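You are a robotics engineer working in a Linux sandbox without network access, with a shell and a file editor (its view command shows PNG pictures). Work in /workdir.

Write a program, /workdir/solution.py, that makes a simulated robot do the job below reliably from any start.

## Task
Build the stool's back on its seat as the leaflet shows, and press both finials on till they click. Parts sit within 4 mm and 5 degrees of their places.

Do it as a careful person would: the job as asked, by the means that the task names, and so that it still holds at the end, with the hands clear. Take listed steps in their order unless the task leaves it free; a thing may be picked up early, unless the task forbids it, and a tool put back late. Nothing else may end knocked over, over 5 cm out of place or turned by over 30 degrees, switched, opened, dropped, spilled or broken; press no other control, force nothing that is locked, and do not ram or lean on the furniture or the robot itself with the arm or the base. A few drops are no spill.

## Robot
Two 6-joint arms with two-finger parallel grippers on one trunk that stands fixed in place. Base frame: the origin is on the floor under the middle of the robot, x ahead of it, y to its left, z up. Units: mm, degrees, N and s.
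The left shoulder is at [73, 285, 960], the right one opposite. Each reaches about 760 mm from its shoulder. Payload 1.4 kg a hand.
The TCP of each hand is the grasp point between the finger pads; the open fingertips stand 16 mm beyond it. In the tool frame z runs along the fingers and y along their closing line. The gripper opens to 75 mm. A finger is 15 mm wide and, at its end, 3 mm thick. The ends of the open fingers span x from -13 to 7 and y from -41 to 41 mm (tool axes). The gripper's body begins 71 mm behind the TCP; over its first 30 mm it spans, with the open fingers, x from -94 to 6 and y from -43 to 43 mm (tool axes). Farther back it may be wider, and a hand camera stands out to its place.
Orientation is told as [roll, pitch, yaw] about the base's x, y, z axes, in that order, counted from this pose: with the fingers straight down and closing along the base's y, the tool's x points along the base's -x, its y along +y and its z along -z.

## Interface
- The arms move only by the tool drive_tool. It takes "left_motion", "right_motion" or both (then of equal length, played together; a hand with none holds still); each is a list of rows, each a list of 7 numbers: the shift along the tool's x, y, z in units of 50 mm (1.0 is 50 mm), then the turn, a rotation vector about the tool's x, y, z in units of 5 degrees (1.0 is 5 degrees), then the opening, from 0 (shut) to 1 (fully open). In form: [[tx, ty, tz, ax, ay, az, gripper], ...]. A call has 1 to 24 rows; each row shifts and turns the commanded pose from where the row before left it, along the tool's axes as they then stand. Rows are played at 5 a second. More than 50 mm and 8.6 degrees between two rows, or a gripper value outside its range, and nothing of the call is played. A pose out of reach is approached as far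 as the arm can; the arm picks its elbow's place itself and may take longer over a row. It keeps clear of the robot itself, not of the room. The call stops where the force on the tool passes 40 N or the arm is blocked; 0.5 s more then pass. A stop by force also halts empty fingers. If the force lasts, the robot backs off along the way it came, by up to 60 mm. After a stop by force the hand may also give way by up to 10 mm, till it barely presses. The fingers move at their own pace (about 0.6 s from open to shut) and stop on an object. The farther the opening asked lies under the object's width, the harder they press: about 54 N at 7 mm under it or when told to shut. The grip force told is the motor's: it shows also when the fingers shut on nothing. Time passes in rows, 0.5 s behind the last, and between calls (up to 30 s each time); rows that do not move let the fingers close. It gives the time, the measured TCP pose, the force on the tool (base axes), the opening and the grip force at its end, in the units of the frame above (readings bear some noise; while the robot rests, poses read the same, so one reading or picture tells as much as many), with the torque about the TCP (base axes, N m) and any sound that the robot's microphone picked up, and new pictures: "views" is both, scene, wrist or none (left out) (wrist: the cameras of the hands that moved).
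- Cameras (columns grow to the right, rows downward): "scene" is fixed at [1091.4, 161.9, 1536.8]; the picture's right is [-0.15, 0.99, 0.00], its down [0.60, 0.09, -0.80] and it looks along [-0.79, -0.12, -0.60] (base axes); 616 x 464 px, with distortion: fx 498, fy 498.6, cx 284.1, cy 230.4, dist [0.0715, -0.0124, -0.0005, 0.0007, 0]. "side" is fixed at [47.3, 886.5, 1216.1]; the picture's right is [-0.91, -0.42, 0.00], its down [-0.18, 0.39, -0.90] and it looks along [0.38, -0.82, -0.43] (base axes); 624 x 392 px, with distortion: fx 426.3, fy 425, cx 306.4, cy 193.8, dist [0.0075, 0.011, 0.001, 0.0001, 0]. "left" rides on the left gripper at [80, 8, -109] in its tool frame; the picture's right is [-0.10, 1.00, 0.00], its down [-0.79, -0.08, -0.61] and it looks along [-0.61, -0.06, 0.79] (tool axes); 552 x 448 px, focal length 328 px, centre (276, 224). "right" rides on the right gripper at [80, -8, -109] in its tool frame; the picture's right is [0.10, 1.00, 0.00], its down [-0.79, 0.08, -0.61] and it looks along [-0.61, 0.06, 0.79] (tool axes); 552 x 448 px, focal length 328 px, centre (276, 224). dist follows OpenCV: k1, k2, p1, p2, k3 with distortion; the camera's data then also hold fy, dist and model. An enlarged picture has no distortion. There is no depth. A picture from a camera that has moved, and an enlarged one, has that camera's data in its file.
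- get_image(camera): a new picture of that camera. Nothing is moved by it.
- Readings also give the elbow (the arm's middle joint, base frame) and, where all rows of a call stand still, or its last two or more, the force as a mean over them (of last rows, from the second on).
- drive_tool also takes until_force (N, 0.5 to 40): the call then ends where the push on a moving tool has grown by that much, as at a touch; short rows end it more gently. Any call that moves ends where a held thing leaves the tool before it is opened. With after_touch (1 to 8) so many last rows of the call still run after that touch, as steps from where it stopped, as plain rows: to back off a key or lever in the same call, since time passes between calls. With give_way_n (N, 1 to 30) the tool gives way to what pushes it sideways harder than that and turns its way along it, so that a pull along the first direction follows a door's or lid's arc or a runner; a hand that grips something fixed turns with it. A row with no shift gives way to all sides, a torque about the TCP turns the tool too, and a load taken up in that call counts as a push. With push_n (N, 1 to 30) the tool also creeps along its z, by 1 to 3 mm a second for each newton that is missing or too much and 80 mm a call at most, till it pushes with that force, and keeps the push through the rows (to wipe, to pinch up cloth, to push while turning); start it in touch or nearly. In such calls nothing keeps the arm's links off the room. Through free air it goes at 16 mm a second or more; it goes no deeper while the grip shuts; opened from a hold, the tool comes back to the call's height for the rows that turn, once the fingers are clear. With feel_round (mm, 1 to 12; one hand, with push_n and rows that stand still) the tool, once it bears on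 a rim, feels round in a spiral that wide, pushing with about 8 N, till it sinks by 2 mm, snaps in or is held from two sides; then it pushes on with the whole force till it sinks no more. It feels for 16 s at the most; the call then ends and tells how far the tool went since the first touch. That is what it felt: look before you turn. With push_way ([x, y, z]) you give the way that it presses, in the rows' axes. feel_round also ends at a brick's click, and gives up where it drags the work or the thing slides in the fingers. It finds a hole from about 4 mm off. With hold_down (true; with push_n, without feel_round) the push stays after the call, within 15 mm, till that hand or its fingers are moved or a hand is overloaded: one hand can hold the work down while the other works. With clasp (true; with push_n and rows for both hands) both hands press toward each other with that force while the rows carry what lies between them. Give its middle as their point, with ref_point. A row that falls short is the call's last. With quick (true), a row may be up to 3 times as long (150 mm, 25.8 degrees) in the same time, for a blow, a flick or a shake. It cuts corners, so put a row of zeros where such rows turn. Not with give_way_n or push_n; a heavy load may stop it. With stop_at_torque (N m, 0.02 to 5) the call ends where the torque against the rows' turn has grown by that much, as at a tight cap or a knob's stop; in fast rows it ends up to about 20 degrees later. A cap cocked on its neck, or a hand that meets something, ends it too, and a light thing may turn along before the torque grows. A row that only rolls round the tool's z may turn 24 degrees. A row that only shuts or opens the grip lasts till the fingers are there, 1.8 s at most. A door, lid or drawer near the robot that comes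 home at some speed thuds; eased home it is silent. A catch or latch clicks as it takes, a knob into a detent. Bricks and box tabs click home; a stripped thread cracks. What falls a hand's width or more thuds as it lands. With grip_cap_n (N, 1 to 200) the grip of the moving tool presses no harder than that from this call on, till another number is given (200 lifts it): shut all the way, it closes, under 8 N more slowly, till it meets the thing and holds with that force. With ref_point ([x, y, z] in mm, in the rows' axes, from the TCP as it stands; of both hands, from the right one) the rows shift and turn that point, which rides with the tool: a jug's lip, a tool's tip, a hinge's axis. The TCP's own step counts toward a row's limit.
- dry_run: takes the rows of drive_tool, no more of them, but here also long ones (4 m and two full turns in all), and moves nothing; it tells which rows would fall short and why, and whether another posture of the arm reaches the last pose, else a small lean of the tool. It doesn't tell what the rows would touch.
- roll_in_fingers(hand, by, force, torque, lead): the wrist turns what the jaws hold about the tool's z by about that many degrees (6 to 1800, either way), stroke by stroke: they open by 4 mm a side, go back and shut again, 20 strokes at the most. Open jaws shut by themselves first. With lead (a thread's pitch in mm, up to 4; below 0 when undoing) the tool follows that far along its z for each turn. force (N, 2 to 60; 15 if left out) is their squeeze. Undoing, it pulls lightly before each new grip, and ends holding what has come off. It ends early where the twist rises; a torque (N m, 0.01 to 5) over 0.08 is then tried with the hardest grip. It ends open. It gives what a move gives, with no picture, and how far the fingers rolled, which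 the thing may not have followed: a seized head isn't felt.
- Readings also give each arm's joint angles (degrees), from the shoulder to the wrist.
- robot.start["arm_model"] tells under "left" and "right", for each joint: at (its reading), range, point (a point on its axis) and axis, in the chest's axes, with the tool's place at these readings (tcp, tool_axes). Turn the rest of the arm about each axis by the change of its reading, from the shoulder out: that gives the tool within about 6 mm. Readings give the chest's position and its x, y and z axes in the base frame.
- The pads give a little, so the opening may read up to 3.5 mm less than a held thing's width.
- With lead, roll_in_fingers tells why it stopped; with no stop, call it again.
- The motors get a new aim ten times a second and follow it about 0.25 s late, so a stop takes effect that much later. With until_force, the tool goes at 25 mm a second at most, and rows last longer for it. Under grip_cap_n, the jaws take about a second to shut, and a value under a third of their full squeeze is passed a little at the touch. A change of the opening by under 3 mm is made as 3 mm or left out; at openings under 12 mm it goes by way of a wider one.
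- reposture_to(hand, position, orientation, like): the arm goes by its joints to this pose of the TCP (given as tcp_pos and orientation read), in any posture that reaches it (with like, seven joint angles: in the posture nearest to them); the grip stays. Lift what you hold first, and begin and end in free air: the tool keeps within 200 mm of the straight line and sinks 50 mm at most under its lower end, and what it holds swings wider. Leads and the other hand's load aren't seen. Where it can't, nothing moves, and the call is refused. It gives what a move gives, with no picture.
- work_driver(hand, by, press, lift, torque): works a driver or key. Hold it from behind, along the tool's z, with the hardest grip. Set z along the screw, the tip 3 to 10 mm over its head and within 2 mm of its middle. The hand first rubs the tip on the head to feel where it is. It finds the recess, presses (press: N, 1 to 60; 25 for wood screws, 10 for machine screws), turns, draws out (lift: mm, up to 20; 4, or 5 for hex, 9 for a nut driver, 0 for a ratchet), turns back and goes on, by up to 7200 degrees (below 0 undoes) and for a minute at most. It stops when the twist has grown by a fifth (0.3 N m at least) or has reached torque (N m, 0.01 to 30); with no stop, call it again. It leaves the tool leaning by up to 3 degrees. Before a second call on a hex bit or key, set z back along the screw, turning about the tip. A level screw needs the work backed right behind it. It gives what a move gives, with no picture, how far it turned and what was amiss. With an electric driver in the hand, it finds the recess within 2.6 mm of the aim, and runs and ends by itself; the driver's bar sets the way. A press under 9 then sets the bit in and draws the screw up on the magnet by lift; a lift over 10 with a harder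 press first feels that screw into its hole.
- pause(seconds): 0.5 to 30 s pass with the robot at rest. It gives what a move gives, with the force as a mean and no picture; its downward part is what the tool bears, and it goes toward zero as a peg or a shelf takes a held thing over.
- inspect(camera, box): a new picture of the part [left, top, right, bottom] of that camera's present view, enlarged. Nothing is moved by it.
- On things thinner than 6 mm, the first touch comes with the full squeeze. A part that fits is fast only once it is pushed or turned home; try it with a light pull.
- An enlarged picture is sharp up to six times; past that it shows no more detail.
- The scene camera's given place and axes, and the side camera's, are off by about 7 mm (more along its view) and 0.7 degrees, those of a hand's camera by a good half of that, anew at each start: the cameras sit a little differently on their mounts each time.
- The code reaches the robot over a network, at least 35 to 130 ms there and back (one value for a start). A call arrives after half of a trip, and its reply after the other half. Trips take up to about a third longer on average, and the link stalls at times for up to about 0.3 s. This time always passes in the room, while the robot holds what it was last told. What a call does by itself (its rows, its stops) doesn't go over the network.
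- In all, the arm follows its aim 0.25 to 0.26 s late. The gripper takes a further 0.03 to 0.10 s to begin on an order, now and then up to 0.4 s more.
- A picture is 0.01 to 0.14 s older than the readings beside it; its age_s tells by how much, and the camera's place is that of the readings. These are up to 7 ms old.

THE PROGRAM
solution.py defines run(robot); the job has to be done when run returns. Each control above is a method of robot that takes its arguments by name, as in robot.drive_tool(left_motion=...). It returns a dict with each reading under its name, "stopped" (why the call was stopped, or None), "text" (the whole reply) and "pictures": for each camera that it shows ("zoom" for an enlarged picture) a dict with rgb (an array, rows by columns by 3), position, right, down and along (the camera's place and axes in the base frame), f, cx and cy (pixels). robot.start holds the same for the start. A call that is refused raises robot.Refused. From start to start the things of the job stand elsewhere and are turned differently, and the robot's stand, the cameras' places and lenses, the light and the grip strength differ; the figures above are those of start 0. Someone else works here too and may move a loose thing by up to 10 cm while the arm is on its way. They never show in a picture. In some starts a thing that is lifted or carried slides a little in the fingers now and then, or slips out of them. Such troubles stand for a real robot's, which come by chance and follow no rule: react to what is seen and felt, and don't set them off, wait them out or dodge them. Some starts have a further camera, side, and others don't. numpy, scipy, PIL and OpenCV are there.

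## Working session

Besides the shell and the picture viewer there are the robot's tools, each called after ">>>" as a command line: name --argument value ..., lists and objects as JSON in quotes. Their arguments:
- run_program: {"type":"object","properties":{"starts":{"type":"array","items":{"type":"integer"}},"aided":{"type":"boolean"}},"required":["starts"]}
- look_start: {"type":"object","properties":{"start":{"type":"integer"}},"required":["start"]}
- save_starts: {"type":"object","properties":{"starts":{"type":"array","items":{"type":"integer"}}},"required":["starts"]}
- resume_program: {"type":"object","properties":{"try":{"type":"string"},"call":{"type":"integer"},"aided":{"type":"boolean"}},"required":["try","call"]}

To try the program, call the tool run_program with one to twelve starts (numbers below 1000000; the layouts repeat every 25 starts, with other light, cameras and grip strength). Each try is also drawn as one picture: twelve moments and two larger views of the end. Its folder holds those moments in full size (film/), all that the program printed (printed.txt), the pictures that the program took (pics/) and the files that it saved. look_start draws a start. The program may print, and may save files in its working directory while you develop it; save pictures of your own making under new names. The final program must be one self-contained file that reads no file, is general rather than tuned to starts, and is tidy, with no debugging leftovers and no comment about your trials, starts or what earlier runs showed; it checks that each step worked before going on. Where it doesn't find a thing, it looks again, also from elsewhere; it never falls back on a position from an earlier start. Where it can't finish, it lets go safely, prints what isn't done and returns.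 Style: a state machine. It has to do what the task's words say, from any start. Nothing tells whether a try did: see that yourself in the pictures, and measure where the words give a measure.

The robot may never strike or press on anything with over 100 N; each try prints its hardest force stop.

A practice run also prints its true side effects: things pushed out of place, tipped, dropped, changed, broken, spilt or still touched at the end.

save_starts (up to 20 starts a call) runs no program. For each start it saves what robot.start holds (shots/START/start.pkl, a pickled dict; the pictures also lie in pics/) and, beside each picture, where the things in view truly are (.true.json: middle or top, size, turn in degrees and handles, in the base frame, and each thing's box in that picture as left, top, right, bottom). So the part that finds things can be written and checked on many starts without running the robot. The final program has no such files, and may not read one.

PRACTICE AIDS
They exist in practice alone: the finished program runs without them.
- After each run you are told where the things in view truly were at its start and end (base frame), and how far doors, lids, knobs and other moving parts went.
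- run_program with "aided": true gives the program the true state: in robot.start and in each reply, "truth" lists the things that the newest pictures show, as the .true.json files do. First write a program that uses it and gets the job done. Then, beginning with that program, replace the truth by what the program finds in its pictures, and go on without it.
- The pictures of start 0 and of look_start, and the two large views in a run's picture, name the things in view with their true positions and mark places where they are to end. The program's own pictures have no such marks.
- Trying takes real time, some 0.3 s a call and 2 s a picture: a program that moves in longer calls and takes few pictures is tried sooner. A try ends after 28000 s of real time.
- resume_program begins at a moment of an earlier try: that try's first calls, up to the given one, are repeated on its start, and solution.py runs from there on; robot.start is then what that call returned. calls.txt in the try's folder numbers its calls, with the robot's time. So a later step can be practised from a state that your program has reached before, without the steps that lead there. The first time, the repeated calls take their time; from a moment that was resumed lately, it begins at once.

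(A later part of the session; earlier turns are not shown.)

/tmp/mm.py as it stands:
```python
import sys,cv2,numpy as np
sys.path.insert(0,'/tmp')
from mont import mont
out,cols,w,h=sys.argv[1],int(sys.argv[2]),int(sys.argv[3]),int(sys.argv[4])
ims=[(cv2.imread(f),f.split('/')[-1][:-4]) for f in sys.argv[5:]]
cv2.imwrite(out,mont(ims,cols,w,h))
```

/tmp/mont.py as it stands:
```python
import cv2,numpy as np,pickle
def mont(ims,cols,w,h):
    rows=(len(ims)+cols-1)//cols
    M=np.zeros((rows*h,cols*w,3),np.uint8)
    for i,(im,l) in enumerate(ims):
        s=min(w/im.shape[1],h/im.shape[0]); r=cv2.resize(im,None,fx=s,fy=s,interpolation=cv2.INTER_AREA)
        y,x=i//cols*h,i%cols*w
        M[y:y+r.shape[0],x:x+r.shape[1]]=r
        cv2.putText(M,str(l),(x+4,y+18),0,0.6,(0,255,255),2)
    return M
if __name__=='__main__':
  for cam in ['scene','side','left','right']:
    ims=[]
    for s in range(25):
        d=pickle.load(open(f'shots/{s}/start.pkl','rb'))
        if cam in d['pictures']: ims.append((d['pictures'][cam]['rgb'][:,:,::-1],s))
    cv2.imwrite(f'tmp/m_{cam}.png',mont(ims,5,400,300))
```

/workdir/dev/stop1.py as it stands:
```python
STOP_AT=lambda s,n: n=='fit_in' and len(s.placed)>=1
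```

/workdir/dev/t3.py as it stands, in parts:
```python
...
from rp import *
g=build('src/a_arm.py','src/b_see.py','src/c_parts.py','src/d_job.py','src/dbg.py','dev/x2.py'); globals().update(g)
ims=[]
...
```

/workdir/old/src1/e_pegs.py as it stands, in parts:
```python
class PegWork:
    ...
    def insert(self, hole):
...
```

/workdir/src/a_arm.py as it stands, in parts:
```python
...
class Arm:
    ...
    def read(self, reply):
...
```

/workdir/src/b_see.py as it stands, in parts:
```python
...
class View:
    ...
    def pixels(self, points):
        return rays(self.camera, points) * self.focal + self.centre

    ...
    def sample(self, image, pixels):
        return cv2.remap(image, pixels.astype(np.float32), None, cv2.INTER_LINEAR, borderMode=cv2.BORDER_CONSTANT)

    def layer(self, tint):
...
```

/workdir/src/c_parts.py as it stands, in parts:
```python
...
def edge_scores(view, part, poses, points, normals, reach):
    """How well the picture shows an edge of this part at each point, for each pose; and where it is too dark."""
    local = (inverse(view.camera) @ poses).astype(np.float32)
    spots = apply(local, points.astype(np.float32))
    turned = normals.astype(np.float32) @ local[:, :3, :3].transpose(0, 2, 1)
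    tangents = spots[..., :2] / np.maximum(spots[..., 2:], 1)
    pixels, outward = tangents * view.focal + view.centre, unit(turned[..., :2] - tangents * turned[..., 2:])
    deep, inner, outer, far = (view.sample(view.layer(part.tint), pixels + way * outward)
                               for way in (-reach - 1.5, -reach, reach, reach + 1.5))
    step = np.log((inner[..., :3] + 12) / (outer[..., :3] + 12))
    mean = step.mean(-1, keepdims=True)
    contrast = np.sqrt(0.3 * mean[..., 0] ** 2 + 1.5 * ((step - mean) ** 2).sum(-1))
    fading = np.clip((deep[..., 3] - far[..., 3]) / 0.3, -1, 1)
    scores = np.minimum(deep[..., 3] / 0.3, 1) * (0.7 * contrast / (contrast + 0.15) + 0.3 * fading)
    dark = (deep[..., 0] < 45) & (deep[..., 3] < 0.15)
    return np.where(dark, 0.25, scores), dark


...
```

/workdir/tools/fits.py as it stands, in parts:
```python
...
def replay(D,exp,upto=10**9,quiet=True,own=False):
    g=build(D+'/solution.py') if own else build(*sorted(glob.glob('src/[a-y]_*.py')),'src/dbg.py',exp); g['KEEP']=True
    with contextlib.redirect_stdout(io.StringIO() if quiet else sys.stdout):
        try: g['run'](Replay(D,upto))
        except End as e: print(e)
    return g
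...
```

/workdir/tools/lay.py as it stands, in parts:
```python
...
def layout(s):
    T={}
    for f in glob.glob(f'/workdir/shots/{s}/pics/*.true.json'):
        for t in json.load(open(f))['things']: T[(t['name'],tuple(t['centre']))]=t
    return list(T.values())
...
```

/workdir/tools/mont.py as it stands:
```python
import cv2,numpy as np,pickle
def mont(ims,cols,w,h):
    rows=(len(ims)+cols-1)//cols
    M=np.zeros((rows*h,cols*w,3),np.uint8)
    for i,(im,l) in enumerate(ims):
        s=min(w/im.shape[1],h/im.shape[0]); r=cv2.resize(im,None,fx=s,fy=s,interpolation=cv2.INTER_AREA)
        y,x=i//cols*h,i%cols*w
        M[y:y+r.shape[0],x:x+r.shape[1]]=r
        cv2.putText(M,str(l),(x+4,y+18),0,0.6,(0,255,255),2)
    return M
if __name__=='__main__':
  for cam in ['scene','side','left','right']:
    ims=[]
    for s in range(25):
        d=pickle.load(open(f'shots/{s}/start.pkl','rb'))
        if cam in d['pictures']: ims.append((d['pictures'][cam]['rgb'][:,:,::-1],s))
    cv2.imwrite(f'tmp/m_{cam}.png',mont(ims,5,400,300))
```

```bash
cd /workdir && cat src/f_job.py src/dbg.py
```

```text
# ----------------------------------------------------------------------------------- state machine

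SEARCH_SPOTS = [(x, y) for x in (-100, 80, 250) for y in (-480, -250, 0, 300) if x < 200 or y < 100]
BACK_PEGS = joined([(goal.part, goal.pose) for goal in PEG_GOALS.values()])


class Job:
    """Each state is a method that returns the next state; a Trouble leads to recover."""

    def __init__(self, robot):
        self.bench = Bench(robot)
        self.space, self.planner = self.bench.space, Planner(self.bench.space)
        self.views, self.loose, self.placed = [], [], {}
        self.piece_count, self.rack_places, self.early = 0, [], []
        self.piece = self.move = self.in_hand = self.target = None
        self.lost_at, self.spots_left = ARC_MIDDLE, None
        self.setbacks = 0

    def run(self, state):
        while state is not None:
            try:
                state = state()
            except Trouble as trouble:
                print(trouble)
                self.setbacks += 1
                state = self.recover if self.setbacks < 10 and self.rack_places else self.give_up

    # ---- what is known

    @property
    def open_goals(self):
        """The goals that may be worked on now: the next one, or both finials."""
        goals = [goal for goal in GOALS if goal not in self.placed]
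        return goals if goals and goals[0].part is FINIAL else goals[:1]

    def note(self, piece, pose):
        piece.pose = pose
        self.space.things[piece.name] = moved_balls(pose, piece.part.balls)

    def add(self, part, pose):
        self.piece_count += 1
        piece = Piece(f"{part.name} no. {self.piece_count}", part, pose)
        self.loose.append(piece)
        self.note(piece, pose)
        return piece

    def forget(self, piece):
        self.loose.remove(piece)
        self.space.things.pop(piece.name, None)
        self.lost_at = at(piece.pose, piece.part.middle)

    def is_new(self, part, pose, ignore=None):
        """Whether no known piece is in this place."""
        others = [balls for name, balls in self.space.things.items() if name != ignore]
        return np.median(ball_distance(apply(pose, part.balls[:, :3]), others)) > 4

    # ---- states: getting to know the bench

    def learn(self):
        bench = self.bench
        self.views = bench.learn_arm(bench.left, [bench.find_seat()])
        bench.park(bench.left)
        self.views += bench.learn_arm(bench.right, [])
        return self.survey

    def survey(self):
        for part, pose in self.bench.survey(self.views):
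            self.add(part, pose).fresh = True
            self.rack_places.append(pose)
        for part, count in ((RAIL, 1), (FINIAL, 2)):
            found = [pair for view in self.views for pair in find_lying(part, view, *WORK_AREA)]
            middles = np.array([at(pose, part.middle) for pose, _ in found]).reshape(-1, 3)
            support = (cdist(middles, middles) < 20) @ np.array([quality - PLAIN for _, quality in found])
            for number in sorted(range(len(found)), key=lambda k: -support[k] - found[k][1]):
                if count and support[number] > SURE - PLAIN and self.is_new(part, found[number][0]):
                    self.add(part, found[number][0])
                    count -= 1
        del self.space.boxes["unseen left"], self.space.boxes["unseen right"]
        self.views = []
        self.early = [piece for piece in self.loose if piece.part is FINIAL and self.planner.gets_shut_in(piece)]
        return self.choose

    def choose(self):
        """Picks the next piece and its move."""
        self.early = [piece for piece in self.early if piece in self.loose]
        goals = FINIAL_GOALS if self.early else self.open_goals
        if not goals:
            return self.finish
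        pieces = self.early or [piece for piece in self.loose if piece.part is goals[0].part]
        if not pieces:
            return self.search
        if not any(piece.fresh for piece in pieces):
            self.piece = pieces[0]
            return self.look
        self.move = self.planner.plan([piece for piece in pieces if piece.fresh], goals)
        if self.move is None:
            self.early = []
            for piece in pieces:
                piece.fresh = False
            self.loose.append(self.loose.pop(self.loose.index(pieces[0])))
            raise Trouble(f"no way was found to move a {goals[0].part.name}")
        self.piece = self.move.piece
        return self.take

    def look(self):
        """Looks closely at a loose piece, which may have been moved."""
        piece, part = self.piece, self.piece.part
        middle, points = at(piece.pose, part.middle), apply(piece.pose, part.balls[:, :3] + 6 * UP)
        elevation, distance, turns = {FINIAL: (66, 250, [0]), RAIL: (62, 420, [0])}.get(part, (52, 330, [-25, 25]))
        views = [self.bench.look_down(middle, turn + 20 * (self.setbacks % 3 - (self.setbacks % 3 == 2) * 3), elevation,
                                      distance, see=points, ignore=[piece.name]) for turn in turns]
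        views = [view for view in views if view]
        if not views:
            self.forget(piece)
            raise Trouble(f"the {part.name} cannot be looked at")
        pose, quality = settle(part, views, piece.pose)
        if quality < SURE:
            others = [pair for pair in find_lying(part, views[-1], middle[:2] - 170, middle[:2] + 170)
                      if self.is_new(part, pair[0], piece.name)]
            pose, quality = max([(pose, quality)] + others, key=lambda pair: pair[1])
        if quality < PLAIN:
            self.forget(piece)
            raise Trouble(f"the {part.name} is not where it was")
        piece.fresh = norm(at(pose, part.middle) - middle) < 45
        self.note(piece, pose)
        return self.choose

    def search(self):
        """Looks over the bench, place by place and twice over, for a piece of the kind that is needed next."""
        part = self.open_goals[0].part
        if self.spots_left is None:
            spots = [self.lost_at[:2]] + sorted(SEARCH_SPOTS, key=lambda spot: norm(spot - self.lost_at[:2]))
            self.spots_left = [(np.r_[spot, TABLE], turn) for turn in (0, 35, -35) for spot in spots]
        while self.spots_left:
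            view = self.bench.look_down(*self.spots_left.pop(0), 58, 430)
            if view is None:
                continue
            found = find_lying(part, view, *WORK_AREA)
            if part in (SPINDLE, POST):
                upright = self.rack_places + [goal.pose for goal in PEG_GOALS.values()]
                found += [settle(part, [view], pose, 10) for pose in upright if self.is_new(part, pose)]
            for pose, quality in sorted(found, key=lambda pair: -pair[1]):
                if quality > (PLAIN + SURE) / 2 and self.is_new(part, pose):
                    self.add(part, pose)
                    return self.choose
        print(f"a {part.name} was not found")
        return self.give_up

    # ---- states: moving a piece

    def take(self):
        piece, part, arm, hand = self.piece, self.piece.part, self.move.arm, self.move.hand
        arm.opening, piece.fresh = part.width + SPARE, False
        self.bench.travel(arm, hand @ frame([0, 0, -BACK_OFF]))
        view = self.bench.picture(arm, ignore=[piece.name])
        standing = part.turned and lean(piece.pose) < 35
        spread = {FINIAL: [4, 4, 1.5, 0, 0, 0], RAIL: [4, 4, 1.5, 0.4, 0.4, 1.5]}.get(
            part, [2.5, 2.5, 1, 0.7, 0.7, 0] if standing else [4, 4, 1.5, 0.5, 0.5, 2.5])
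        seen, quality = fit(part, [view], piece.pose, spread)
        if quality < PLAIN:
            raise Trouble(f"the {part.name} is not seen in front of the hand")
        hand = seen @ inverse(piece.pose) @ hand
        arm.glide_to(hand @ frame([0, 0, -12]), 16)
        arm.approach(hand, -12 * hand[:3, 2], 1.8, tries=2)
        arm.grip(0)
        if not -5.5 < arm.width - part.width < (11 if part is FINIAL else 3):
            raise Trouble(f"the {part.name} was not gripped")
        off = inverse(arm.pose_at(arm.joints)) @ hand
        self.hold(frame(place(off) * [1, 0, 1], turn_of(off) * [0, 1, 0]) @ inverse(hand) @ seen)
        del self.space.things[piece.name]
        arm.shift(LIFT * UP, 7)
        return self.fit_in if self.move.stop is None else self.set_down

    def hold(self, in_hand):
        self.in_hand = in_hand
        self.move.arm.load = np.zeros((0, 4)) if in_hand is None else moved_balls(in_hand, self.piece.part.balls)

    @property
    def held_pose(self):
        return self.move.arm.pose_at(self.move.arm.joints) @ self.in_hand

    def hand_for(self, rise):
        """The hand's pose that holds the piece at this height over its target."""
        return frame(rise * UP) @ self.target @ inverse(self.in_hand)

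    def carry(self, poses, rise):
        """Takes the held piece to rise above the first of these poses at which the hand can put it down."""
        arm = self.move.arm
        for pose in poses:
            cost, hand = self.planner.rate(arm, self.piece, [pose], inverse(self.in_hand)[None], rise, least_gap=-6)
            if np.isfinite(cost[0, 0]):
                self.target = hand[0, 0] @ self.in_hand
                return self.bench.travel(arm, self.hand_for(rise))
        raise Trouble(f"the {self.piece.part.name} cannot be put there as it is held")

    def measure(self, views, doubt):
        """Finds how the held piece sits in the hand; it may have slid."""
        arm, part = self.move.arm, self.piece.part
        about = frame(place(arm.pose)) @ spun(bearing(arm.pose[:3, 1]) - 90)
        spread = np.array([1.5, 1.2, 1.5, 0.5, 3 if part is FINIAL else 1, 0 if part.turned else 0.6])
        pose, quality = fit(part, views, self.held_pose, spread * [doubt, 1, doubt, 1.5, doubt, 1.5], about)
        if quality < SURE:
            pose, quality = max((pose, quality), fit(part, views, self.held_pose, spread * [6, 1.5, 6, 3, 8, 3], about, 28),
                                key=lambda pair: pair[1])
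        if quality < PLAIN:
            raise Trouble(f"the held {part.name} is not seen")
        self.hold(inverse(arm.pose_at(arm.joints)) @ pose)

    def let_go(self):
        arm, piece = self.move.arm, self.piece
        arm.grip(piece.part.width + SPARE)
        self.hold(None)
        self.note(piece, self.target)
        arm.glide_to(arm.pose_at(arm.joints) @ frame([0, 0, -BACK_OFF]), 12)

    def set_down(self):
        """Puts the piece down at a stop, to take it anew."""
        arm, piece = self.move.arm, self.piece
        self.carry([self.move.stop], 30)
        arm.glide_to(self.hand_for(-2), 6)
        for _ in range(2):
            if at(self.held_pose, piece.part.middle)[2] - at(self.target, piece.part.middle)[2] > 0.5:
                arm.shift(-5 * UP, 4)
        self.let_go()
        self.early = [other for other in self.early if other is not piece]
        self.loose.insert(0, self.loose.pop(self.loose.index(piece)))
        return self.choose

    def post_observer(self):
        """Sets the other hand's camera where it sees the piece meet its mate from the side."""
        arm, goal = self.move.arm, self.move.goal
        observer, marks = self.bench.other(arm), apply(goal.pose, goal.marks) + goal.entry * UP
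        middle, observer.opening = marks.mean(0), FULL_OPENING
        behind = bearing(place(arm.pose @ arm.lens()) - middle)
        azimuth = min(behind + 75, behind - 75, key=lambda side: abs(wrap(side - bearing(observer.foot - middle))))
        see = (marks[:, None] + np.outer([1, 8, 20, 35], UP)).reshape(-1, 3)
        wishes = [(middle + 40 * heading(0), bearing(observer.foot - middle), 28, 430)] if goal is RAIL_GOAL else []
        wishes += [(middle + 25 * UP, azimuth, 22, 290), (middle + 25 * UP, bearing(observer.foot - middle), 30, 330)]
        if not any(self.bench.go_look(observer, *wish, above=13, see=see) for wish in wishes):
            raise Trouble("the other camera finds no place to watch from")

    def both_views(self, pose):
        """Views of the piece near this pose by both hands, each tied to what the piece is to meet."""
        arm, piece, goal = self.move.arm, self.piece, self.move.goal
        marks = apply(goal.pose, goal.marks) + goal.entry * UP
        around = np.vstack([marks - 20 * UP, marks - 60 * UP * (goal.part in (RAIL, FINIAL)), apply(pose, piece.part.balls[:, :3])])
        views = [self.bench.picture(arm, ignore=[piece.name]), self.bench.picture(self.bench.other(arm), around, [piece.name])]
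        for view in views:
            if goal in PEG_GOALS.values():
                register(view, [hole for hole, each in PEG_GOALS.items() if each not in self.placed], least=1)
                continue
            found, quality = fit(BACK_PEGS, [view], np.eye(4), [2, 2, 2, 0.3, 0.3, 0.3], frame(marks.mean(0)))
            view.correction = inverse(found) if quality > PLAIN else np.eye(4)
        return views

    def fit_in(self):
        """Lines the piece up over its place with both cameras and lowers it, again if it does not go in."""
        arm, goal = self.move.arm, self.move.goal
        self.carry([goal.pose], goal.entry + 25)
        self.post_observer()
        self.measure(self.both_views(self.held_pose), 2.5)
        for attempt in range(8):
            arm.approach(self.hand_for(goal.entry + 7), 18 * UP, 0.75 * goal.tolerance, apply(self.in_hand, goal.marks))
            self.measure(self.both_views(self.held_pose), 1)
            misses = apply(self.held_pose, goal.marks) - apply(goal.pose, goal.marks)
            if norm(misses[:, :2]).max() > goal.tolerance * (1 + attempt / 5) or lean(self.held_pose) > 2 + 4 * (goal.part is FINIAL):
                continue
            arm.glide_to(self.hand_for(-2), 4)
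            if (apply(self.held_pose, goal.marks) - apply(goal.pose, goal.marks))[:, 2].min() < goal.entry - 5:
                return self.press if goal.part is FINIAL else self.check
            arm.glide_to(self.hand_for(goal.entry + 12), 6)
        raise Trouble(f"the {goal.name} does not go in")

    def press(self):
        """Pushes the finial down, harder and harder, till it clicks."""
        arm = self.move.arm
        rest = arm.joints
        for force in range(8, 37, 4):
            arm.lean_on(rest, force)
            if "click" in arm.reply["text"]:
                break
        clicked = "click" in arm.reply["text"]
        arm.lean_on(arm.joints, 0)
        if not clicked:
            raise Trouble("the finial does not click")
        return self.check

    def check(self):
        """Lets go and makes sure that the piece sits in its place."""
        piece, goal = self.piece, self.move.goal
        self.let_go()
        spread = [1.5, 1.5, 5, 1.5, 1.5, 0 if piece.part.turned else 0.7]
        pose, quality = fit(piece.part, self.both_views(self.target), self.target, spread, frame(at(goal.pose, goal.marks.mean(0))))
        misses = apply(pose, goal.marks) - apply(goal.pose, goal.marks)
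        if quality < PLAIN or norm(misses).max() > 3.5 or lean(pose) > 4.5:
            self.note(piece, pose)
            raise Trouble(f"the {goal.name} does not sit right")
        self.note(piece, goal.pose)
        self.loose.remove(piece)
        self.placed[goal] = piece
        self.setbacks, self.spots_left = 0, None
        return self.choose

    # ---- states: setbacks and the end

    def recover(self):
        return self.give_up

    def give_up(self):
        print("not done:", ", ".join(goal.name for goal in GOALS if goal not in self.placed))
        return None

    def finish(self):
        for arm in self.bench.arms:
            self.bench.park(arm)
        return None


def run(robot):
    job = Job(robot)
    job.run(job.learn)


# ===== development only
import pickle, traceback, time, io, base64, zlib, sys
np.set_printoptions(precision=1, suppress=True, linewidth=200)
class Logged:
    def __init__(s, robot):
        s.r = robot; s.start = robot.start; s.Refused = robot.Refused; s.log = []; s.clock = 0
        s.log.append(dict(name='start', kw={}, reply=s.strip(robot.start)))
    def strip(s, r):
        e = {k: v for k, v in r.items() if k != 'pictures'}
        e['pictures'] = {c: {k: v for k, v in p.items() if k != 'rgb'} for c, p in r.get('pictures', {}).items()}
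        return e
    def __getattr__(s, name):
        if name.startswith('__'): raise AttributeError(name)
        def call(**kw):
            try: r = getattr(s.r, name)(**kw)
            except s.Refused as e:
                s.log.append(dict(name=name, kw=kw, refused=str(e))); print('REFUSED', name, e); raise
            s.log.append(dict(name=name, kw=kw, reply=s.strip(r)))
            if r.get('stopped'): print('STOPPED', s.n, r['stopped'])
            for k in r:
                if 'sound' in k or 'hear' in k: print('  SOUND', s.n, k, r[k])
            if 'clock' in r: s.clock = r['clock']
            return r
        return call
    @property
    def n(s): return len(s.log) - 1 + OFFSET
    @property
    def real(s): return type(s.r).__name__ != 'Replay'
    def save(s):
        if s.real: pickle.dump(s.log, open('log.pkl', 'wb'))
OFFSET = 0; RESUME = None; KEEP = False; FITS = []; STOP_AT = None; JOB = [None]
def show(a):
    print(a.name,len(a.sightings),'zero',a.error[ZERO],'foot',a.foot,'lens',a.error[9:15],'sag',a.error[SAG],'white',a.white*100, *['%d:%.1f'%(len(s.holes),np.sqrt(((s.seen.ravel()-s.linear(a)[0])**2).mean())*FOCAL) for s in a.sightings[:12]])
def ori(p): return 'lean %.1f@%d yaw %.1f'%(lean(p),bearing(p[:3,2]),bearing(p[:3,0]))
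_fit=fit
def fit(part,views,pose,spread,about=None,rounds=20):
    r=_fit(part,views,pose,spread,about,rounds)
    if rounds>=20:
        print('   fit',part.name,'#%d'%views[0].arm.robot.n,''.join(v.arm.name[0] for v in views),place(r[0]),'moved',at(r[0],part.middle)-at(pose,part.middle),ori(r[0]),'q %.2f'%r[1])
    if KEEP and (rounds>=20 or KEEP>1): FITS.append((part,views,pose,r,views[0].arm.robot.n,[v.camera for v in views],[v.shows(apply(r[0],part.outline(place(inverse(r[0])@v.camera))[0])) for v in views]))
    return r
_approach=Arm.approach
def approach(s,pose,back,tolerance,points=((0,0,0),),tries=3):
    n=s.robot.n; _approach(s,pose,back,tolerance,points,tries); P=np.array(points,float)
    print('   approach',s.name,s.robot.n-n,'miss',*(apply(s.pose_at(s.joints),P)-apply(pose,P)),'bias',s.bias)
Arm.approach=approach
_lean_on=Arm.lean_on
def lean_on(s,rest,force):
    _lean_on(s,rest,force); print('   lean',force,'tcp',place(s.pose_at(s.joints))-place(s.pose_at(rest)),'turn',turn_of(s.pose_at(s.joints)@inverse(s.pose_at(rest))),'F',s.force,'w',s.width)
Arm.lean_on=lean_on
_let_go=Job.let_go
def let_go(s):
    a=s.move.arm; print('   release: off',at(s.held_pose,s.piece.part.middle)-at(s.target,s.piece.part.middle),ori(s.held_pose),'F',a.force,'w',a.width); _let_go(s)
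Job.let_go=let_go
def named(): return {**{p.name:p for p in (SPINDLE,POST,RAIL,FINIAL)},**{'g '+g.name:g for g in GOALS}}
def dump(job):
    ids={id(v):k for k,v in named().items()}; ids[id(job.bench.robot)]='robot'
    class P(pickle.Pickler):
        def persistent_id(s,o):
            if isinstance(o,type) and globals().get(o.__name__) is o and o.__module__==Job.__module__: return 'class '+o.__name__
            return ids.get(id(o))
    f=io.BytesIO(); keep=[(a,a.reply) for a in job.bench.arms]
    for a,_ in keep: a.reply={k:v for k,v in a.reply.items() if k!='pictures'}
    P(f,2).dump((job,CHANCE.bit_generator.state))
    for a,r in keep: a.reply=r
    return base64.b85encode(zlib.compress(f.getvalue()))
def load(text,robot):
    class U(pickle.Unpickler):
        def persistent_load(s,k): return robot if k=='robot' else globals()[k[6:]] if k.startswith('class ') else named()[k]
    job,CHANCE.bit_generator.state=U(io.BytesIO(zlib.decompress(base64.b85decode(text)))).load()
    for k,v in Job(robot).__dict__.items() if 'left' in robot.start.get('pictures',{}) and 'right' in robot.start['pictures'] else getattr(Job,'DEFAULTS',{}).items(): job.__dict__.setdefault(k,v)
    return job
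def true_things(robot):
    for e in robot.log[::-1]:
        if 'truth' in e.get('reply',{}): return e['reply']['truth']
    return []
def traced(name):
    f=getattr(Job,name)
    def state(s):
        rb=s.bench.robot; m=s.move; extra=''
        if name=='take':
            G=inverse(m.piece.pose)@m.hand
            extra='%s %s at %s cost %.0f tilt %d head %d -> %s'%(m.arm.name,m.piece.name,at(m.piece.pose,m.piece.part.middle),m.cost,(180-lean(m.hand))*(1 if m.hand[2,0]<0 else -1),bearing(m.hand[:3,1])-90,m.goal.name if m.stop is None else (at(m.stop,m.piece.part.middle),round(lean(m.stop))))
        if name!='choose': print('%s #%d t=%.0f'%(name.upper(),rb.n,rb.clock),extra)
        if rb.real and name not in('learn','survey'):
            STATES[rb.n,name]=dump(s); pickle.dump(STATES,open('states.pkl','wb')); rb.save()
        if STOP_AT and STOP_AT(s,name): return None
        r=f(s)
        if name=='learn': [show(a) for a in s.bench.arms]
        if name=='survey':
            print('  boxes',[(k,*b[0][:2].round().tolist(),*b[1][:2].round().tolist()) for k,b in s.space.boxes.items() if 'block' in k])
            print('  ',*['%s %s'%(p.part.name[:3],at(p.pose,p.part.middle)[:2])+(' %d'%bearing(p.pose[:3,2 if p.part.turned else 0]) if p.part in(RAIL,FINIAL) else '') for p in s.loose],'early',[p.name for p in s.early])
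        return r
    setattr(Job,name,state)
STATES={}
for _n in 'learn survey choose look search take set_down fit_in press seat check recover put_away give_up finish'.split():
    if hasattr(Job,_n): traced(_n)
def run(robot):
    robot=Logged(robot)
    try:
        job=JOB[0]=load(RESUME[1],robot) if RESUME else Job(robot)
        job.run(getattr(job,RESUME[0] if RESUME else 'learn'))
        print('END #%d t=%.0f placed %d'%(robot.n,robot.clock,len(job.placed)))
    except Exception: traceback.print_exc(file=sys.stdout)
    finally: robot.save()
```

```bash
cd /workdir && for f in tools/b.sh tools/fits.py tools/lay.py tools/res.py tools/replay.py tools/rp.py tools/mm.py; do echo "## $f"; cat $f; done; ls runs dev
```

```text
## tools/b.sh
cd /workdir; cat src/[a-y]_*.py src/dbg.py "$@" > solution.py; python -m py_compile solution.py
## tools/fits.py
"""fits.py RUN exp.py first last [cols]: replay and draw the fits between two call numbers"""
import sys,json,io,contextlib; sys.path.insert(0,'/workdir/tools')
from rp import *
def replay(D,exp,upto=10**9,quiet=True,own=False):
    g=build(D+'/solution.py') if own else build(*sorted(glob.glob('src/[a-y]_*.py')),'src/dbg.py',exp); g['KEEP']=True
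    with contextlib.redirect_stdout(io.StringIO() if quiet else sys.stdout):
        try: g['run'](Replay(D,upto))
        except End as e: print(e)
    return g
def pics(g,sel,crop=True,like=False):
    ims=[]
    for part,views,pose,r,n,cams in g['FITS']:
        if not sel(n): continue
        for v,cam in zip(views,cams):
            p,nr=part.outline(g['place'](g['inverse'](r[0])@cam)); u=g['rays'](cam,g['apply'](r[0],p))*v.focal+v.centre
            sc,hid=g['edge_scores'](v,part,(v.camera@g['inverse'](cam)@r[0])[None],p,nr,1.3)
            H,W=v.rgb.shape[:2]; lo=np.clip(u.min(0)-25,0,[W-20,H-20]); hi=np.clip(u.max(0)+25,20,[W,H]); c=(lo+hi)/2; s=max(hi-lo); k=448/s
            M=np.array([[k,0,224-k*c[0]],[0,k,224-k*c[1]]])
            src=v.rgb[:,:,::-1] if not like else cv2.cvtColor((v.layer(part.hue)[...,3]*255).astype(np.uint8),cv2.COLOR_GRAY2BGR)
            im=cv2.warpAffine(np.ascontiguousarray(src),M,(448,448))
            for x,a,h in zip(u@M[:,:2].T+M[:,2],sc[0],hid[0]): cv2.circle(im,tuple((x*16).clip(-1e5,1e5).astype(int).tolist()),14,(255,0,0) if h else (0,255,0) if a>.45 else (0,0,255),-1,cv2.LINE_AA,4)
            ims.append((im[::-1,::-1].copy(),'#%d %s %.2f'%(n,v.arm.name[0],r[1])))
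    return ims
if __name__=='__main__':
    a,b=int(sys.argv[3]),int(sys.argv[4]); g=replay(sys.argv[1],sys.argv[2],b+1,own=sys.argv[2]=='own')
    ims=pics(g,lambda n:a<=n<=b); cv2.imwrite('tmp/a.png',mont(ims,4,448,448)); print(len(ims))
## tools/lay.py
import json,glob,numpy as np
def layout(s):
    T={}
    for f in glob.glob(f'/workdir/shots/{s}/pics/*.true.json'):
        for t in json.load(open(f))['things']: T[(t['name'],tuple(t['centre']))]=t
    return list(T.values())
if __name__=='__main__':
  for s in range(25):
    T=layout(s); seat=np.array([t['centre'] for t in T if 'seat' in t['name']][0])
    print(s,seat[:2],[(t['name'][5:9],(np.array(t['centre'])-seat+[7.5,0,0])[:2].astype(int).tolist(),int(t['yaw'])) for t in T if not any(w in t['name'] for w in('spindle','post','seat'))])
## tools/res.py
"""res.py RUN call [state] [extra.py]: builds solution.py to resume RUN at that call"""
import sys,pickle,glob,os
D,n=sys.argv[1],int(sys.argv[2]); S=pickle.load(open(glob.glob(f'/workdir/runs/{D}*')[0]+'/states.pkl','rb'))
keys=[k for k in S if k[0]==n and (len(sys.argv)<4 or k[1]==sys.argv[3])]; print(keys); k=keys[0]
open('/workdir/dev/resume.py','w').write(f"RESUME=({k[1]!r},{S[k]!r}); OFFSET={n}\n")
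os.system('sh /workdir/tools/b.sh dev/resume.py '+' '.join(sys.argv[4:]))
## tools/replay.py
import pickle,glob,cv2,numpy as np
class End(BaseException): pass
class Replay:
    replay=True
    class Refused(Exception): pass
    def __init__(s,D,upto=10**9):
        s.log=pickle.load(open(D+'/log.pkl','rb')); s.n=0; s.upto=upto; s.D=D
        num=lambda f:int(f.split('/')[-1].split('_')[0])
        fs={c:sorted(glob.glob(f'{D}/pics/*_{c}.png'),key=num) for c in('left','right','zoom','scene','side')}
        need={c:sum(c in e.get('reply',{}).get('pictures',{}) for e in s.log) for c in fs}
        for c in fs: fs[c]=[None]*(need[c]-len(fs[c]))+fs[c][max(0,len(fs[c])-need[c]):]
        for e in s.log:
            for c,p in e.get('reply',{}).get('pictures',{}).items(): p['file']=fs[c].pop(0)
        s.start=s.reply(0)
    def reply(s,n):
        r=dict(s.log[n]['reply']); r['pictures']={c:dict(p,rgb=np.ascontiguousarray(cv2.imread(p['file'])[:,:,::-1]) if p['file'] else None) for c,p in r['pictures'].items()}; return r
    def __getattr__(s,name):
        def call(**kw):
            s.n+=1
            if s.n>=len(s.log) or s.n>s.upto: raise End('end of log')
            if s.log[s.n]['name']!=name: raise End(f'diverged at {s.n}: {name} vs {s.log[s.n]["name"]}')
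            if 'refused' in s.log[s.n]: raise s.Refused(s.log[s.n]['refused'])
            return s.reply(s.n)
        return call
## tools/rp.py
import sys,time
sys.path.insert(0,'/workdir/tools')
from replay import *
from mont import mont
def build(*files):
    g={}; exec(compile(''.join(open(f).read() for f in files),'sol','exec'),g); return g
def draw(v,pts=None,col=(0,255,0),img=None,r=1):
    im=np.ascontiguousarray(v.rgb[:,:,::-1]).copy() if img is None else img
    if pts is not None and len(pts):
        for u in v.pixels(np.asarray(pts).reshape(-1,3)):
            if np.isfinite(u).all() and abs(u).max()<5000: cv2.circle(im,tuple((u*16).astype(int).tolist()),int(16*r),col,1,cv2.LINE_AA,4)
    return im
def side_on(v,P,z0,z1,half=22,k=6,axis=(0,0,1)):
    P=np.array(P,float); a=np.array(axis,float); e=np.cross(a,v.camera[:3,3]-P); e/=np.linalg.norm(e)
    z,s=np.meshgrid(np.arange(z1,z0,-1/k),np.arange(-half,half,1/k),indexing='ij')
    im=np.ascontiguousarray(v.sample(v.rgb,v.pixels(P+z[...,None]*a+s[...,None]*e))[:,:,::-1])
    for zz in range(int(np.ceil(z0/10)*10),int(z1),10):
        y=min(int((z1-zz)*k),len(im)-1); im[y,::4]=(0,255,0); cv2.putText(im,str(zz),(0,y-2),0,.4,(0,255,255),1)
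    for ss in range(-20,21,5): im[::4,min(int((ss+half)*k),im.shape[1]-1)]=(255,0,0) if ss else (0,0,255)
    return im
def outline(g,v,part,pose,img=None,col=(0,255,0),r=0.8):
    p,n=part.outline(g['place'](g['inverse'](pose)@v.camera)); return draw(v,g['apply'](pose,p),col,img,r)
## tools/mm.py
import sys,cv2,numpy as np
sys.path.insert(0,'/workdir/tools')
from mont import mont
out,cols,w,h=sys.argv[1],int(sys.argv[2]),int(sys.argv[3]),int(sys.argv[4])
ims=[(cv2.imread(f),f.split('/')[-1][:-4]) for f in sys.argv[5:]]
cv2.imwrite(out,mont(ims,cols,w,h))
dev:
an1.py
an2.py
an3.py
an4.py
an5.py
an6.py
e1.py
e2.py
e3.py
e4.py
e5.py
kin.py
kin0.py
lib0.py
stop1.py
t1.py
t2.py
t3.py
t4.py
t5.py
t6.py
t7.py
t8.py
t9.py
x1.py
x2.py
x3.py

runs:
002_start1
004_start0
005_start1
006_start1
006_start11
007_start1
008_start1
009_start1
010_start0
010_start1
010_start13
010_start7
011_start1
011_start13
012_start13
013_start13
014_start0
014_start13
014_start20
014_start5
```

```bash
cd /workdir && python - <<'E'
import re
p='src/b_see.py'; s=open(p).read()
s=s.replace('''        return cv2.remap(image, pixels.astype(np.float32), None, cv2.INTER_LINEAR, borderMode=cv2.BORDER_CONSTANT)
''','''        count = pixels.size // 2
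        grid = np.zeros((count // 512 + 1, 512, 2), np.float32)
        grid.reshape(-1, 2)[:count] = pixels.reshape(-1, 2)
        values = cv2.remap(image, grid, None, cv2.INTER_LINEAR, borderMode=cv2.BORDER_CONSTANT)
        return values.reshape((-1,) + image.shape[2:])[:count].reshape(pixels.shape[:-1] + image.shape[2:])
''')
open(p,'w').write(s)
p='tools/fits.py'; s=open(p).read()
s=s.replace("for part,views,pose,r,n,cams in g['FITS']:","for part,views,pose,r,n,cams,shown in g['FITS']:").replace("for v,cam in zip(views,cams):","for v,cam,sh in zip(views,cams,shown):").replace("part.hue","part.tint").replace("p,nr,1.3)","p,nr,1.5)")
s=s.replace("for x,a,h in zip(u@M[:,:2].T+M[:,2],sc[0],hid[0]):","for x,a,h,o in zip(u@M[:,:2].T+M[:,2],sc[0],hid[0],sh):").replace("(255,0,0) if h else (0,255,0) if a>.45","(128,128,128) if not o else (255,0,0) if h else (0,255,0) if a>.38")
open(p,'w').write(s)
E
cat > dev/t10.py <<'E'
import sys; sys.path.insert(0,'tools')
from fits import *; from lay import layout
for D in sys.argv[1:]:
    t=time.time(); g=replay(D,'dev/stop1.py',quiet=False); print('time',time.time()-t)
    T=layout(int(D.split('start')[1])%25); seat=np.array([t['centre'] for t in T if 'seat' in t['name']][0])
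    print([(t['name'][:14],(np.array(t['centre'])-seat+[7.5,0,0])[:2].astype(int).tolist(),int(t['yaw'])) for t in T])
E
export OMP_NUM_THREADS=1; python dev/t10.py runs/014_start0 runs/014_start13 > tmp/o1 2>&1 & OMP_NUM_THREADS=1 python dev/t10.py runs/014_start5 runs/014_start20 > tmp/o2 2>&1; wait; cat tmp/o1 tmp/o2
```

```text
LEARN #0 t=0 
left 6 zero [ 0.1 -0.6 -0.4 -2.5  0.5  0.1] foot [-305.7  252.6  190. ] lens [-5.   2.1 -1.7 -0.1 -0.4  0. ] sag [ 0.1 -0.  -0. ] white [110.4 102.2  87.2] 8:0.7 8:0.5 8:0.5 8:0.3 5:0.7 6:0.6
right 6 zero [-0.9  0.7 -0.2  0.7 -0.8  3.2] foot [-294.5 -353.2  194.7] lens [-0.1  2.4  3.7  0.1 -0.2  0.2] sag [-0.2 -0.5  0.2] white [107.  103.1  89.9] 8:1.2 8:0.6 7:1.4 8:1.1 8:0.8 6:1.8
SURVEY #38 t=58 
  boxes [('block 0', -47.0, -427.0, 151.0, -211.0)]
   spi [  52.7 -395.3] spi [ -17.3 -324.6] spi [ -18.3 -253.5] spi [ 123.5 -323.8] pos [ 123.5 -395.3] pos [ 123.4 -253.9] spi [  52.  -324.6] spi [  52.9 -253.7] rai [  7.2 322.4] -115 fin [290.1  55.3] 9 fin [  64.7 -524.6] -97 early ['finial no. 10']
LOOK #56 t=85 
the finial cannot be looked at
RECOVER #56 t=85 
GIVE_UP #56 t=85 
not done: spindle 6, spindle 5, spindle 4, spindle 3, spindle 2, spindle 1, left post, right post, rail, left finial, right finial
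END #56 t=85 placed 0
time 49.05243253707886
[('back post', [124, -390], -90), ('spindle', [54, -250], -90), ('spindle', [-15, -320], -90), ('spindle', [54, -320], -90), ('spindle', [54, -390], -90), ('spindle', [124, -320], -90), ('spindle', [-15, -250], -90), ('back post', [124, -250], -90), ('back rail', [6, 319], 154), ('ball finial', [66, -513], -75), ('ball finial', [-119, -359], 82), ('stool seat', [7, 0], -90)]
LEARN #0 t=0 
left 6 zero [-0.9 -0.2 -1.   0.3 -1.1  0.8] foot [-399.1  200.1  187.7] lens [-0.2  1.3 -0.5 -0.5 -0.1  0. ] sag [ 0.  -0.2  0. ] white [108.4  99.3  92.3] 8:0.4 8:0.6 8:0.5 8:0.3 6:0.5 5:0.6
right 6 zero [-0.6  1.3 -0.5  2.1  0.1 -2.4] foot [-389.6 -399.5  198.6] lens [ 4.3 -1.7 -6.2  0.6 -0.1  0. ] sag [-0.1 -0.3  0.3] white [102.9 100.8  96.1] 8:0.5 8:0.8 7:1.0 8:1.0 7:1.2 5:1.4
SURVEY #38 t=58 
  boxes [('block 0', -47.0, -427.0, 154.0, -211.0), ('block 1', -101.0, -178.0, -29.0, -169.0)]
   spi [ -17.8 -254.2] spi [ 123.  -325.1] spi [ -17.  -324.7] spi [  52.5 -254.7] spi [  52.8 -395. ] pos [ 123.9 -394.8] spi [ 120.6 -257.4] spi [  53.1 -324.2] rai [  1.8 350.7] -143 fin [333.6 -49.4] 0 fin [254.6 118. ] 167 early []
TAKE #56 t=86 left spindle no. 1 at [ -17.8 -254.2   60.6] cost 6 tilt 54 head -52 -> spindle 6
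end of log
time 50.89501094818115
[('back post', [125, -390], -90), ('spindle', [55, -250], -90), ('spindle', [-14, -320], -90), ('spindle', [55, -320], -90), ('spindle', [55, -390], -90), ('spindle', [125, -320], -90), ('spindle', [-14, -250], -90), ('back post', [125, -250], -90), ('back rail', [0, 356], 118), ('ball finial', [-113, -344], -146), ('ball finial', [-159, -230], -95), ('stool seat', [7, 0], -90)]
LEARN #0 t=0 
left 6 zero [-1.  -0.2  0.2  0.2 -1.1  6.7] foot [-294.9  254.4  191.8] lens [ 0.5 -2.8 -3.   0.  -0.5 -0.3] sag [ 0.2 -0.2  0. ] white [112.9  99.7  87.2] 8:1.3 8:0.4 8:0.5 8:1.0 6:1.0 5:1.5
right 6 zero [ 0.1  0.7 -0.1 -1.2  2.5 -0.9] foot [-302.2 -347.3  196.3] lens [-3.7 -0.9  5.3  0.   0.3  0. ] sag [-0.1 -0.4  0.1] white [114.4  99.8  85.7] 7:1.2 8:0.3 7:0.8 7:0.5 7:0.6 7:1.5
SURVEY #38 t=58 
  boxes [('block 0', -47.0, -427.0, 154.0, -211.0)]
   spi [  54.1 -395.4] spi [ -16.5 -324.7] spi [ -16.4 -253.7] spi [ 126.2 -323.9] pos [ 124.7 -395.5] spi [  54.6 -324.2] pos [ 124.7 -253.2] spi [  54.3 -253.5] rai [ 79.5 319.4] 53 fin [208.7 -61.8] -14 fin [198.4 -78.2] -29 early []
TAKE #56 t=86 left spindle no. 3 at [ -16.4 -253.7   60.6] cost 5 tilt 54 head -59 -> spindle 6
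end of log
time 50.15136384963989
[('back post', [124, -390], -90), ('spindle', [54, -250], -90), ('spindle', [-15, -320], -90), ('spindle', [54, -320], -90), ('spindle', [54, -390], -90), ('spindle', [124, -320], -90), ('spindle', [-15, -250], -90), ('back post', [124, -250], -90), ('back rail', [79, 321], -36), ('ball finial', [206, -60], 156), ('ball finial', [-140, -248], -105), ('stool seat', [7, 0], -90)]
LEARN #0 t=0 
left 6 zero [-0.4 -0.1 -0.5 -1.8  0.4 -0.5] foot [-405.4  198.   191.3] lens [ 4.7  0.3 -9.6 -0.2 -0.1  0.1] sag [ 0.  -0.1  0. ] white [108.4 102.6  88.9] 8:0.4 8:0.5 8:0.7 8:0.5 5:0.7 5:0.9
right 6 zero [-0.9  0.6 -0.4 -3.1  0.6 -1.4] foot [-413.2 -396.4  194.9] lens [ 5.7  0.5 -4.8 -0.3 -0.   0. ] sag [ 0.1 -0.5  0.1] white [112.5 101.   86.7] 8:0.9 8:0.9 7:1.7 8:1.4 7:1.2 6:1.3
SURVEY #38 t=60 
  boxes [('block 0', -53.0, -427.0, 151.0, -211.0), ('block 1', -107.0, -196.0, -32.0, -169.0), ('block 2', -62.0, 164.0, -32.0, 176.0)]
   spi [  50.2 -253.8] spi [ -20.5 -324.2] spi [ 121.3 -324.7] spi [ -20.7 -253.9] spi [  49.9 -395.2] pos [ 120.5 -253.4] pos [ 120.6 -394.7] spi [  49.9 -324.3] rai [60.6 22.9] 20 fin [ 273.7 -362.7] 143 fin [ -86.6 -438.7] 44 early []
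TAKE #56 t=88 right spindle no. 4 at [ -20.7 -253.9   60.6] cost 6 tilt 58 head 22 -> spindle 6
end of log
time 51.62086772918701
[('back post', [124, -390], -90), ('spindle', [54, -250], -90), ('spindle', [-15, -320], -90), ('spindle', [54, -320], -90), ('spindle', [54, -390], -90), ('spindle', [124, -320], -90), ('spindle', [-15, -250], -90), ('back post', [124, -250], -90), ('back rail', [-14, 393], 69), ('ball finial', [285, -356], 121), ('ball finial', [-84, -436], -136), ('stool seat', [7, 0], -90)]
```

```bash
cd /workdir && python tools/lay.py; ls runs/014_start13/pics | head -40; rm -f tmp/a.png; python tools/mm.py tmp/a.png 5 368 299 $(ls runs/014_start13/pics/*.png | sed -n '3,40p' | grep -v scene | grep -v side)
```

```text
0 [358.  50.] [('rail', [6, 319], 154), ('fini', [66, -513], -75), ('fini', [-119, -359], 82)]
1 [458.   0.] [('rail', [2, 358], 3), ('fini', [84, -198], 47), ('fini', [-147, -199], -33)]
2 [408. 100.] [('rail', [51, 300], -1), ('fini', [-28, -204], 152), ('fini', [-32, -487], 148)]
3 [458.   0.] [('rail', [21, 368], -50), ('fini', [35, -494], -106), ('fini', [-121, -254], 154)]
4 [458. 100.] [('rail', [-10, 403], -49), ('fini', [-6, -201], 126), ('fini', [-114, -276], 83)]
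5 [358.  50.] [('rail', [79, 321], -36), ('fini', [206, -60], 156), ('fini', [-140, -248], -105)]
6 [408.  50.] [('rail', [92, 328], 119), ('fini', [108, -480], 25), ('fini', [-62, -382], -116)]
7 [408. 100.] [('rail', [-8, 328], 172), ('fini', [69, -517], -144), ('fini', [219, -103], 55)]
8 [508. -50.] [('rail', [-13, 356], 130), ('fini', [-64, -264], 160), ('fini', [-164, -254], 57)]
9 [408. 100.] [('rail', [-12, 366], -97), ('fini', [202, -306], 69), ('fini', [202, -481], 15)]
10 [458.  50.] [('rail', [54, 314], 166), ('fini', [212, -505], 136), ('fini', [-114, -231], 66)]
11 [458. 100.] [('rail', [55, 360], 62), ('fini', [-106, -197], 144), ('fini', [256, -206], -47)]
12 [458. -50.] [('rail', [1, 369], -49), ('fini', [-148, -472], -147), ('fini', [233, -415], 178)]
13 [457. 100.] [('rail', [0, 356], 118), ('fini', [-113, -344], -146), ('fini', [-159, -230], -95)]
14 [458.  50.] [('rail', [25, 325], -143), ('fini', [200, -94], -7), ('fini', [-82, -209], -56)]
15 [408. -50.] [('rail', [17, 364], -55), ('fini', [222, -388], -21), ('fini', [-101, -374], 114)]
16 [408.   0.] [('rail', [-26, 322], -143), ('fini', [-101, -260], -123), ('fini', [261, -382], -111)]
17 [408. 150.] [('rail', [26, 356], -138), ('fini', [-131, -316], 6), ('fini', [-87, -437], -172)]
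18 [458.  50.] [('rail', [44, 377], -90), ('fini', [-123, -285], -127), ('fini', [271, -182], 46)]
19 [458.  50.] [('rail', [7, 312], -30), ('fini', [281, -275], 31), ('fini', [-153, -394], 55)]
20 [458. 100.] [('rail', [-14, 393], 69), ('fini', [285, -356], 121), ('fini', [-84, -436], -136)]
21 [408.   0.] [('rail', [25, 331], -61), ('fini', [-61, -284], 133), ('fini', [-152, -264], -105)]
22 [358. -50.] [('rail', [73, 337], 142), ('fini', [-114, -197], 145), ('fini', [-43, -470], 174)]
23 [508.  50.] [('rail', [-23, 388], -35), ('fini', [-156, -422], 163), ('fini', [-156, -207], 122)]
24 [458. -50.] [('rail', [-21, 332], -48), ('fini', [-108, -485], 19), ('fini', [-126, -374], -105)]
000_left.json
000_left.png
000_right.json
000_right.png
000_scene.json
000_scene.png
000_side.json
000_side.png
003_left.json
003_left.png
007_left.json
007_left.png
011_left.json
011_left.png
014_left.json
014_left.png
018_left.json
018_left.png
022_left.json
022_left.png
028_right.json
028_right.png
032_right.json
032_right.png
036_right.json
036_right.png
040_right.json
040_right.png
043_right.json
043_right.png
047_right.json
047_right.png
051_left.json
051_left.png
055_right.json
055_right.png
058_right.json
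058_right.png
062_right.json
062_right.png
```

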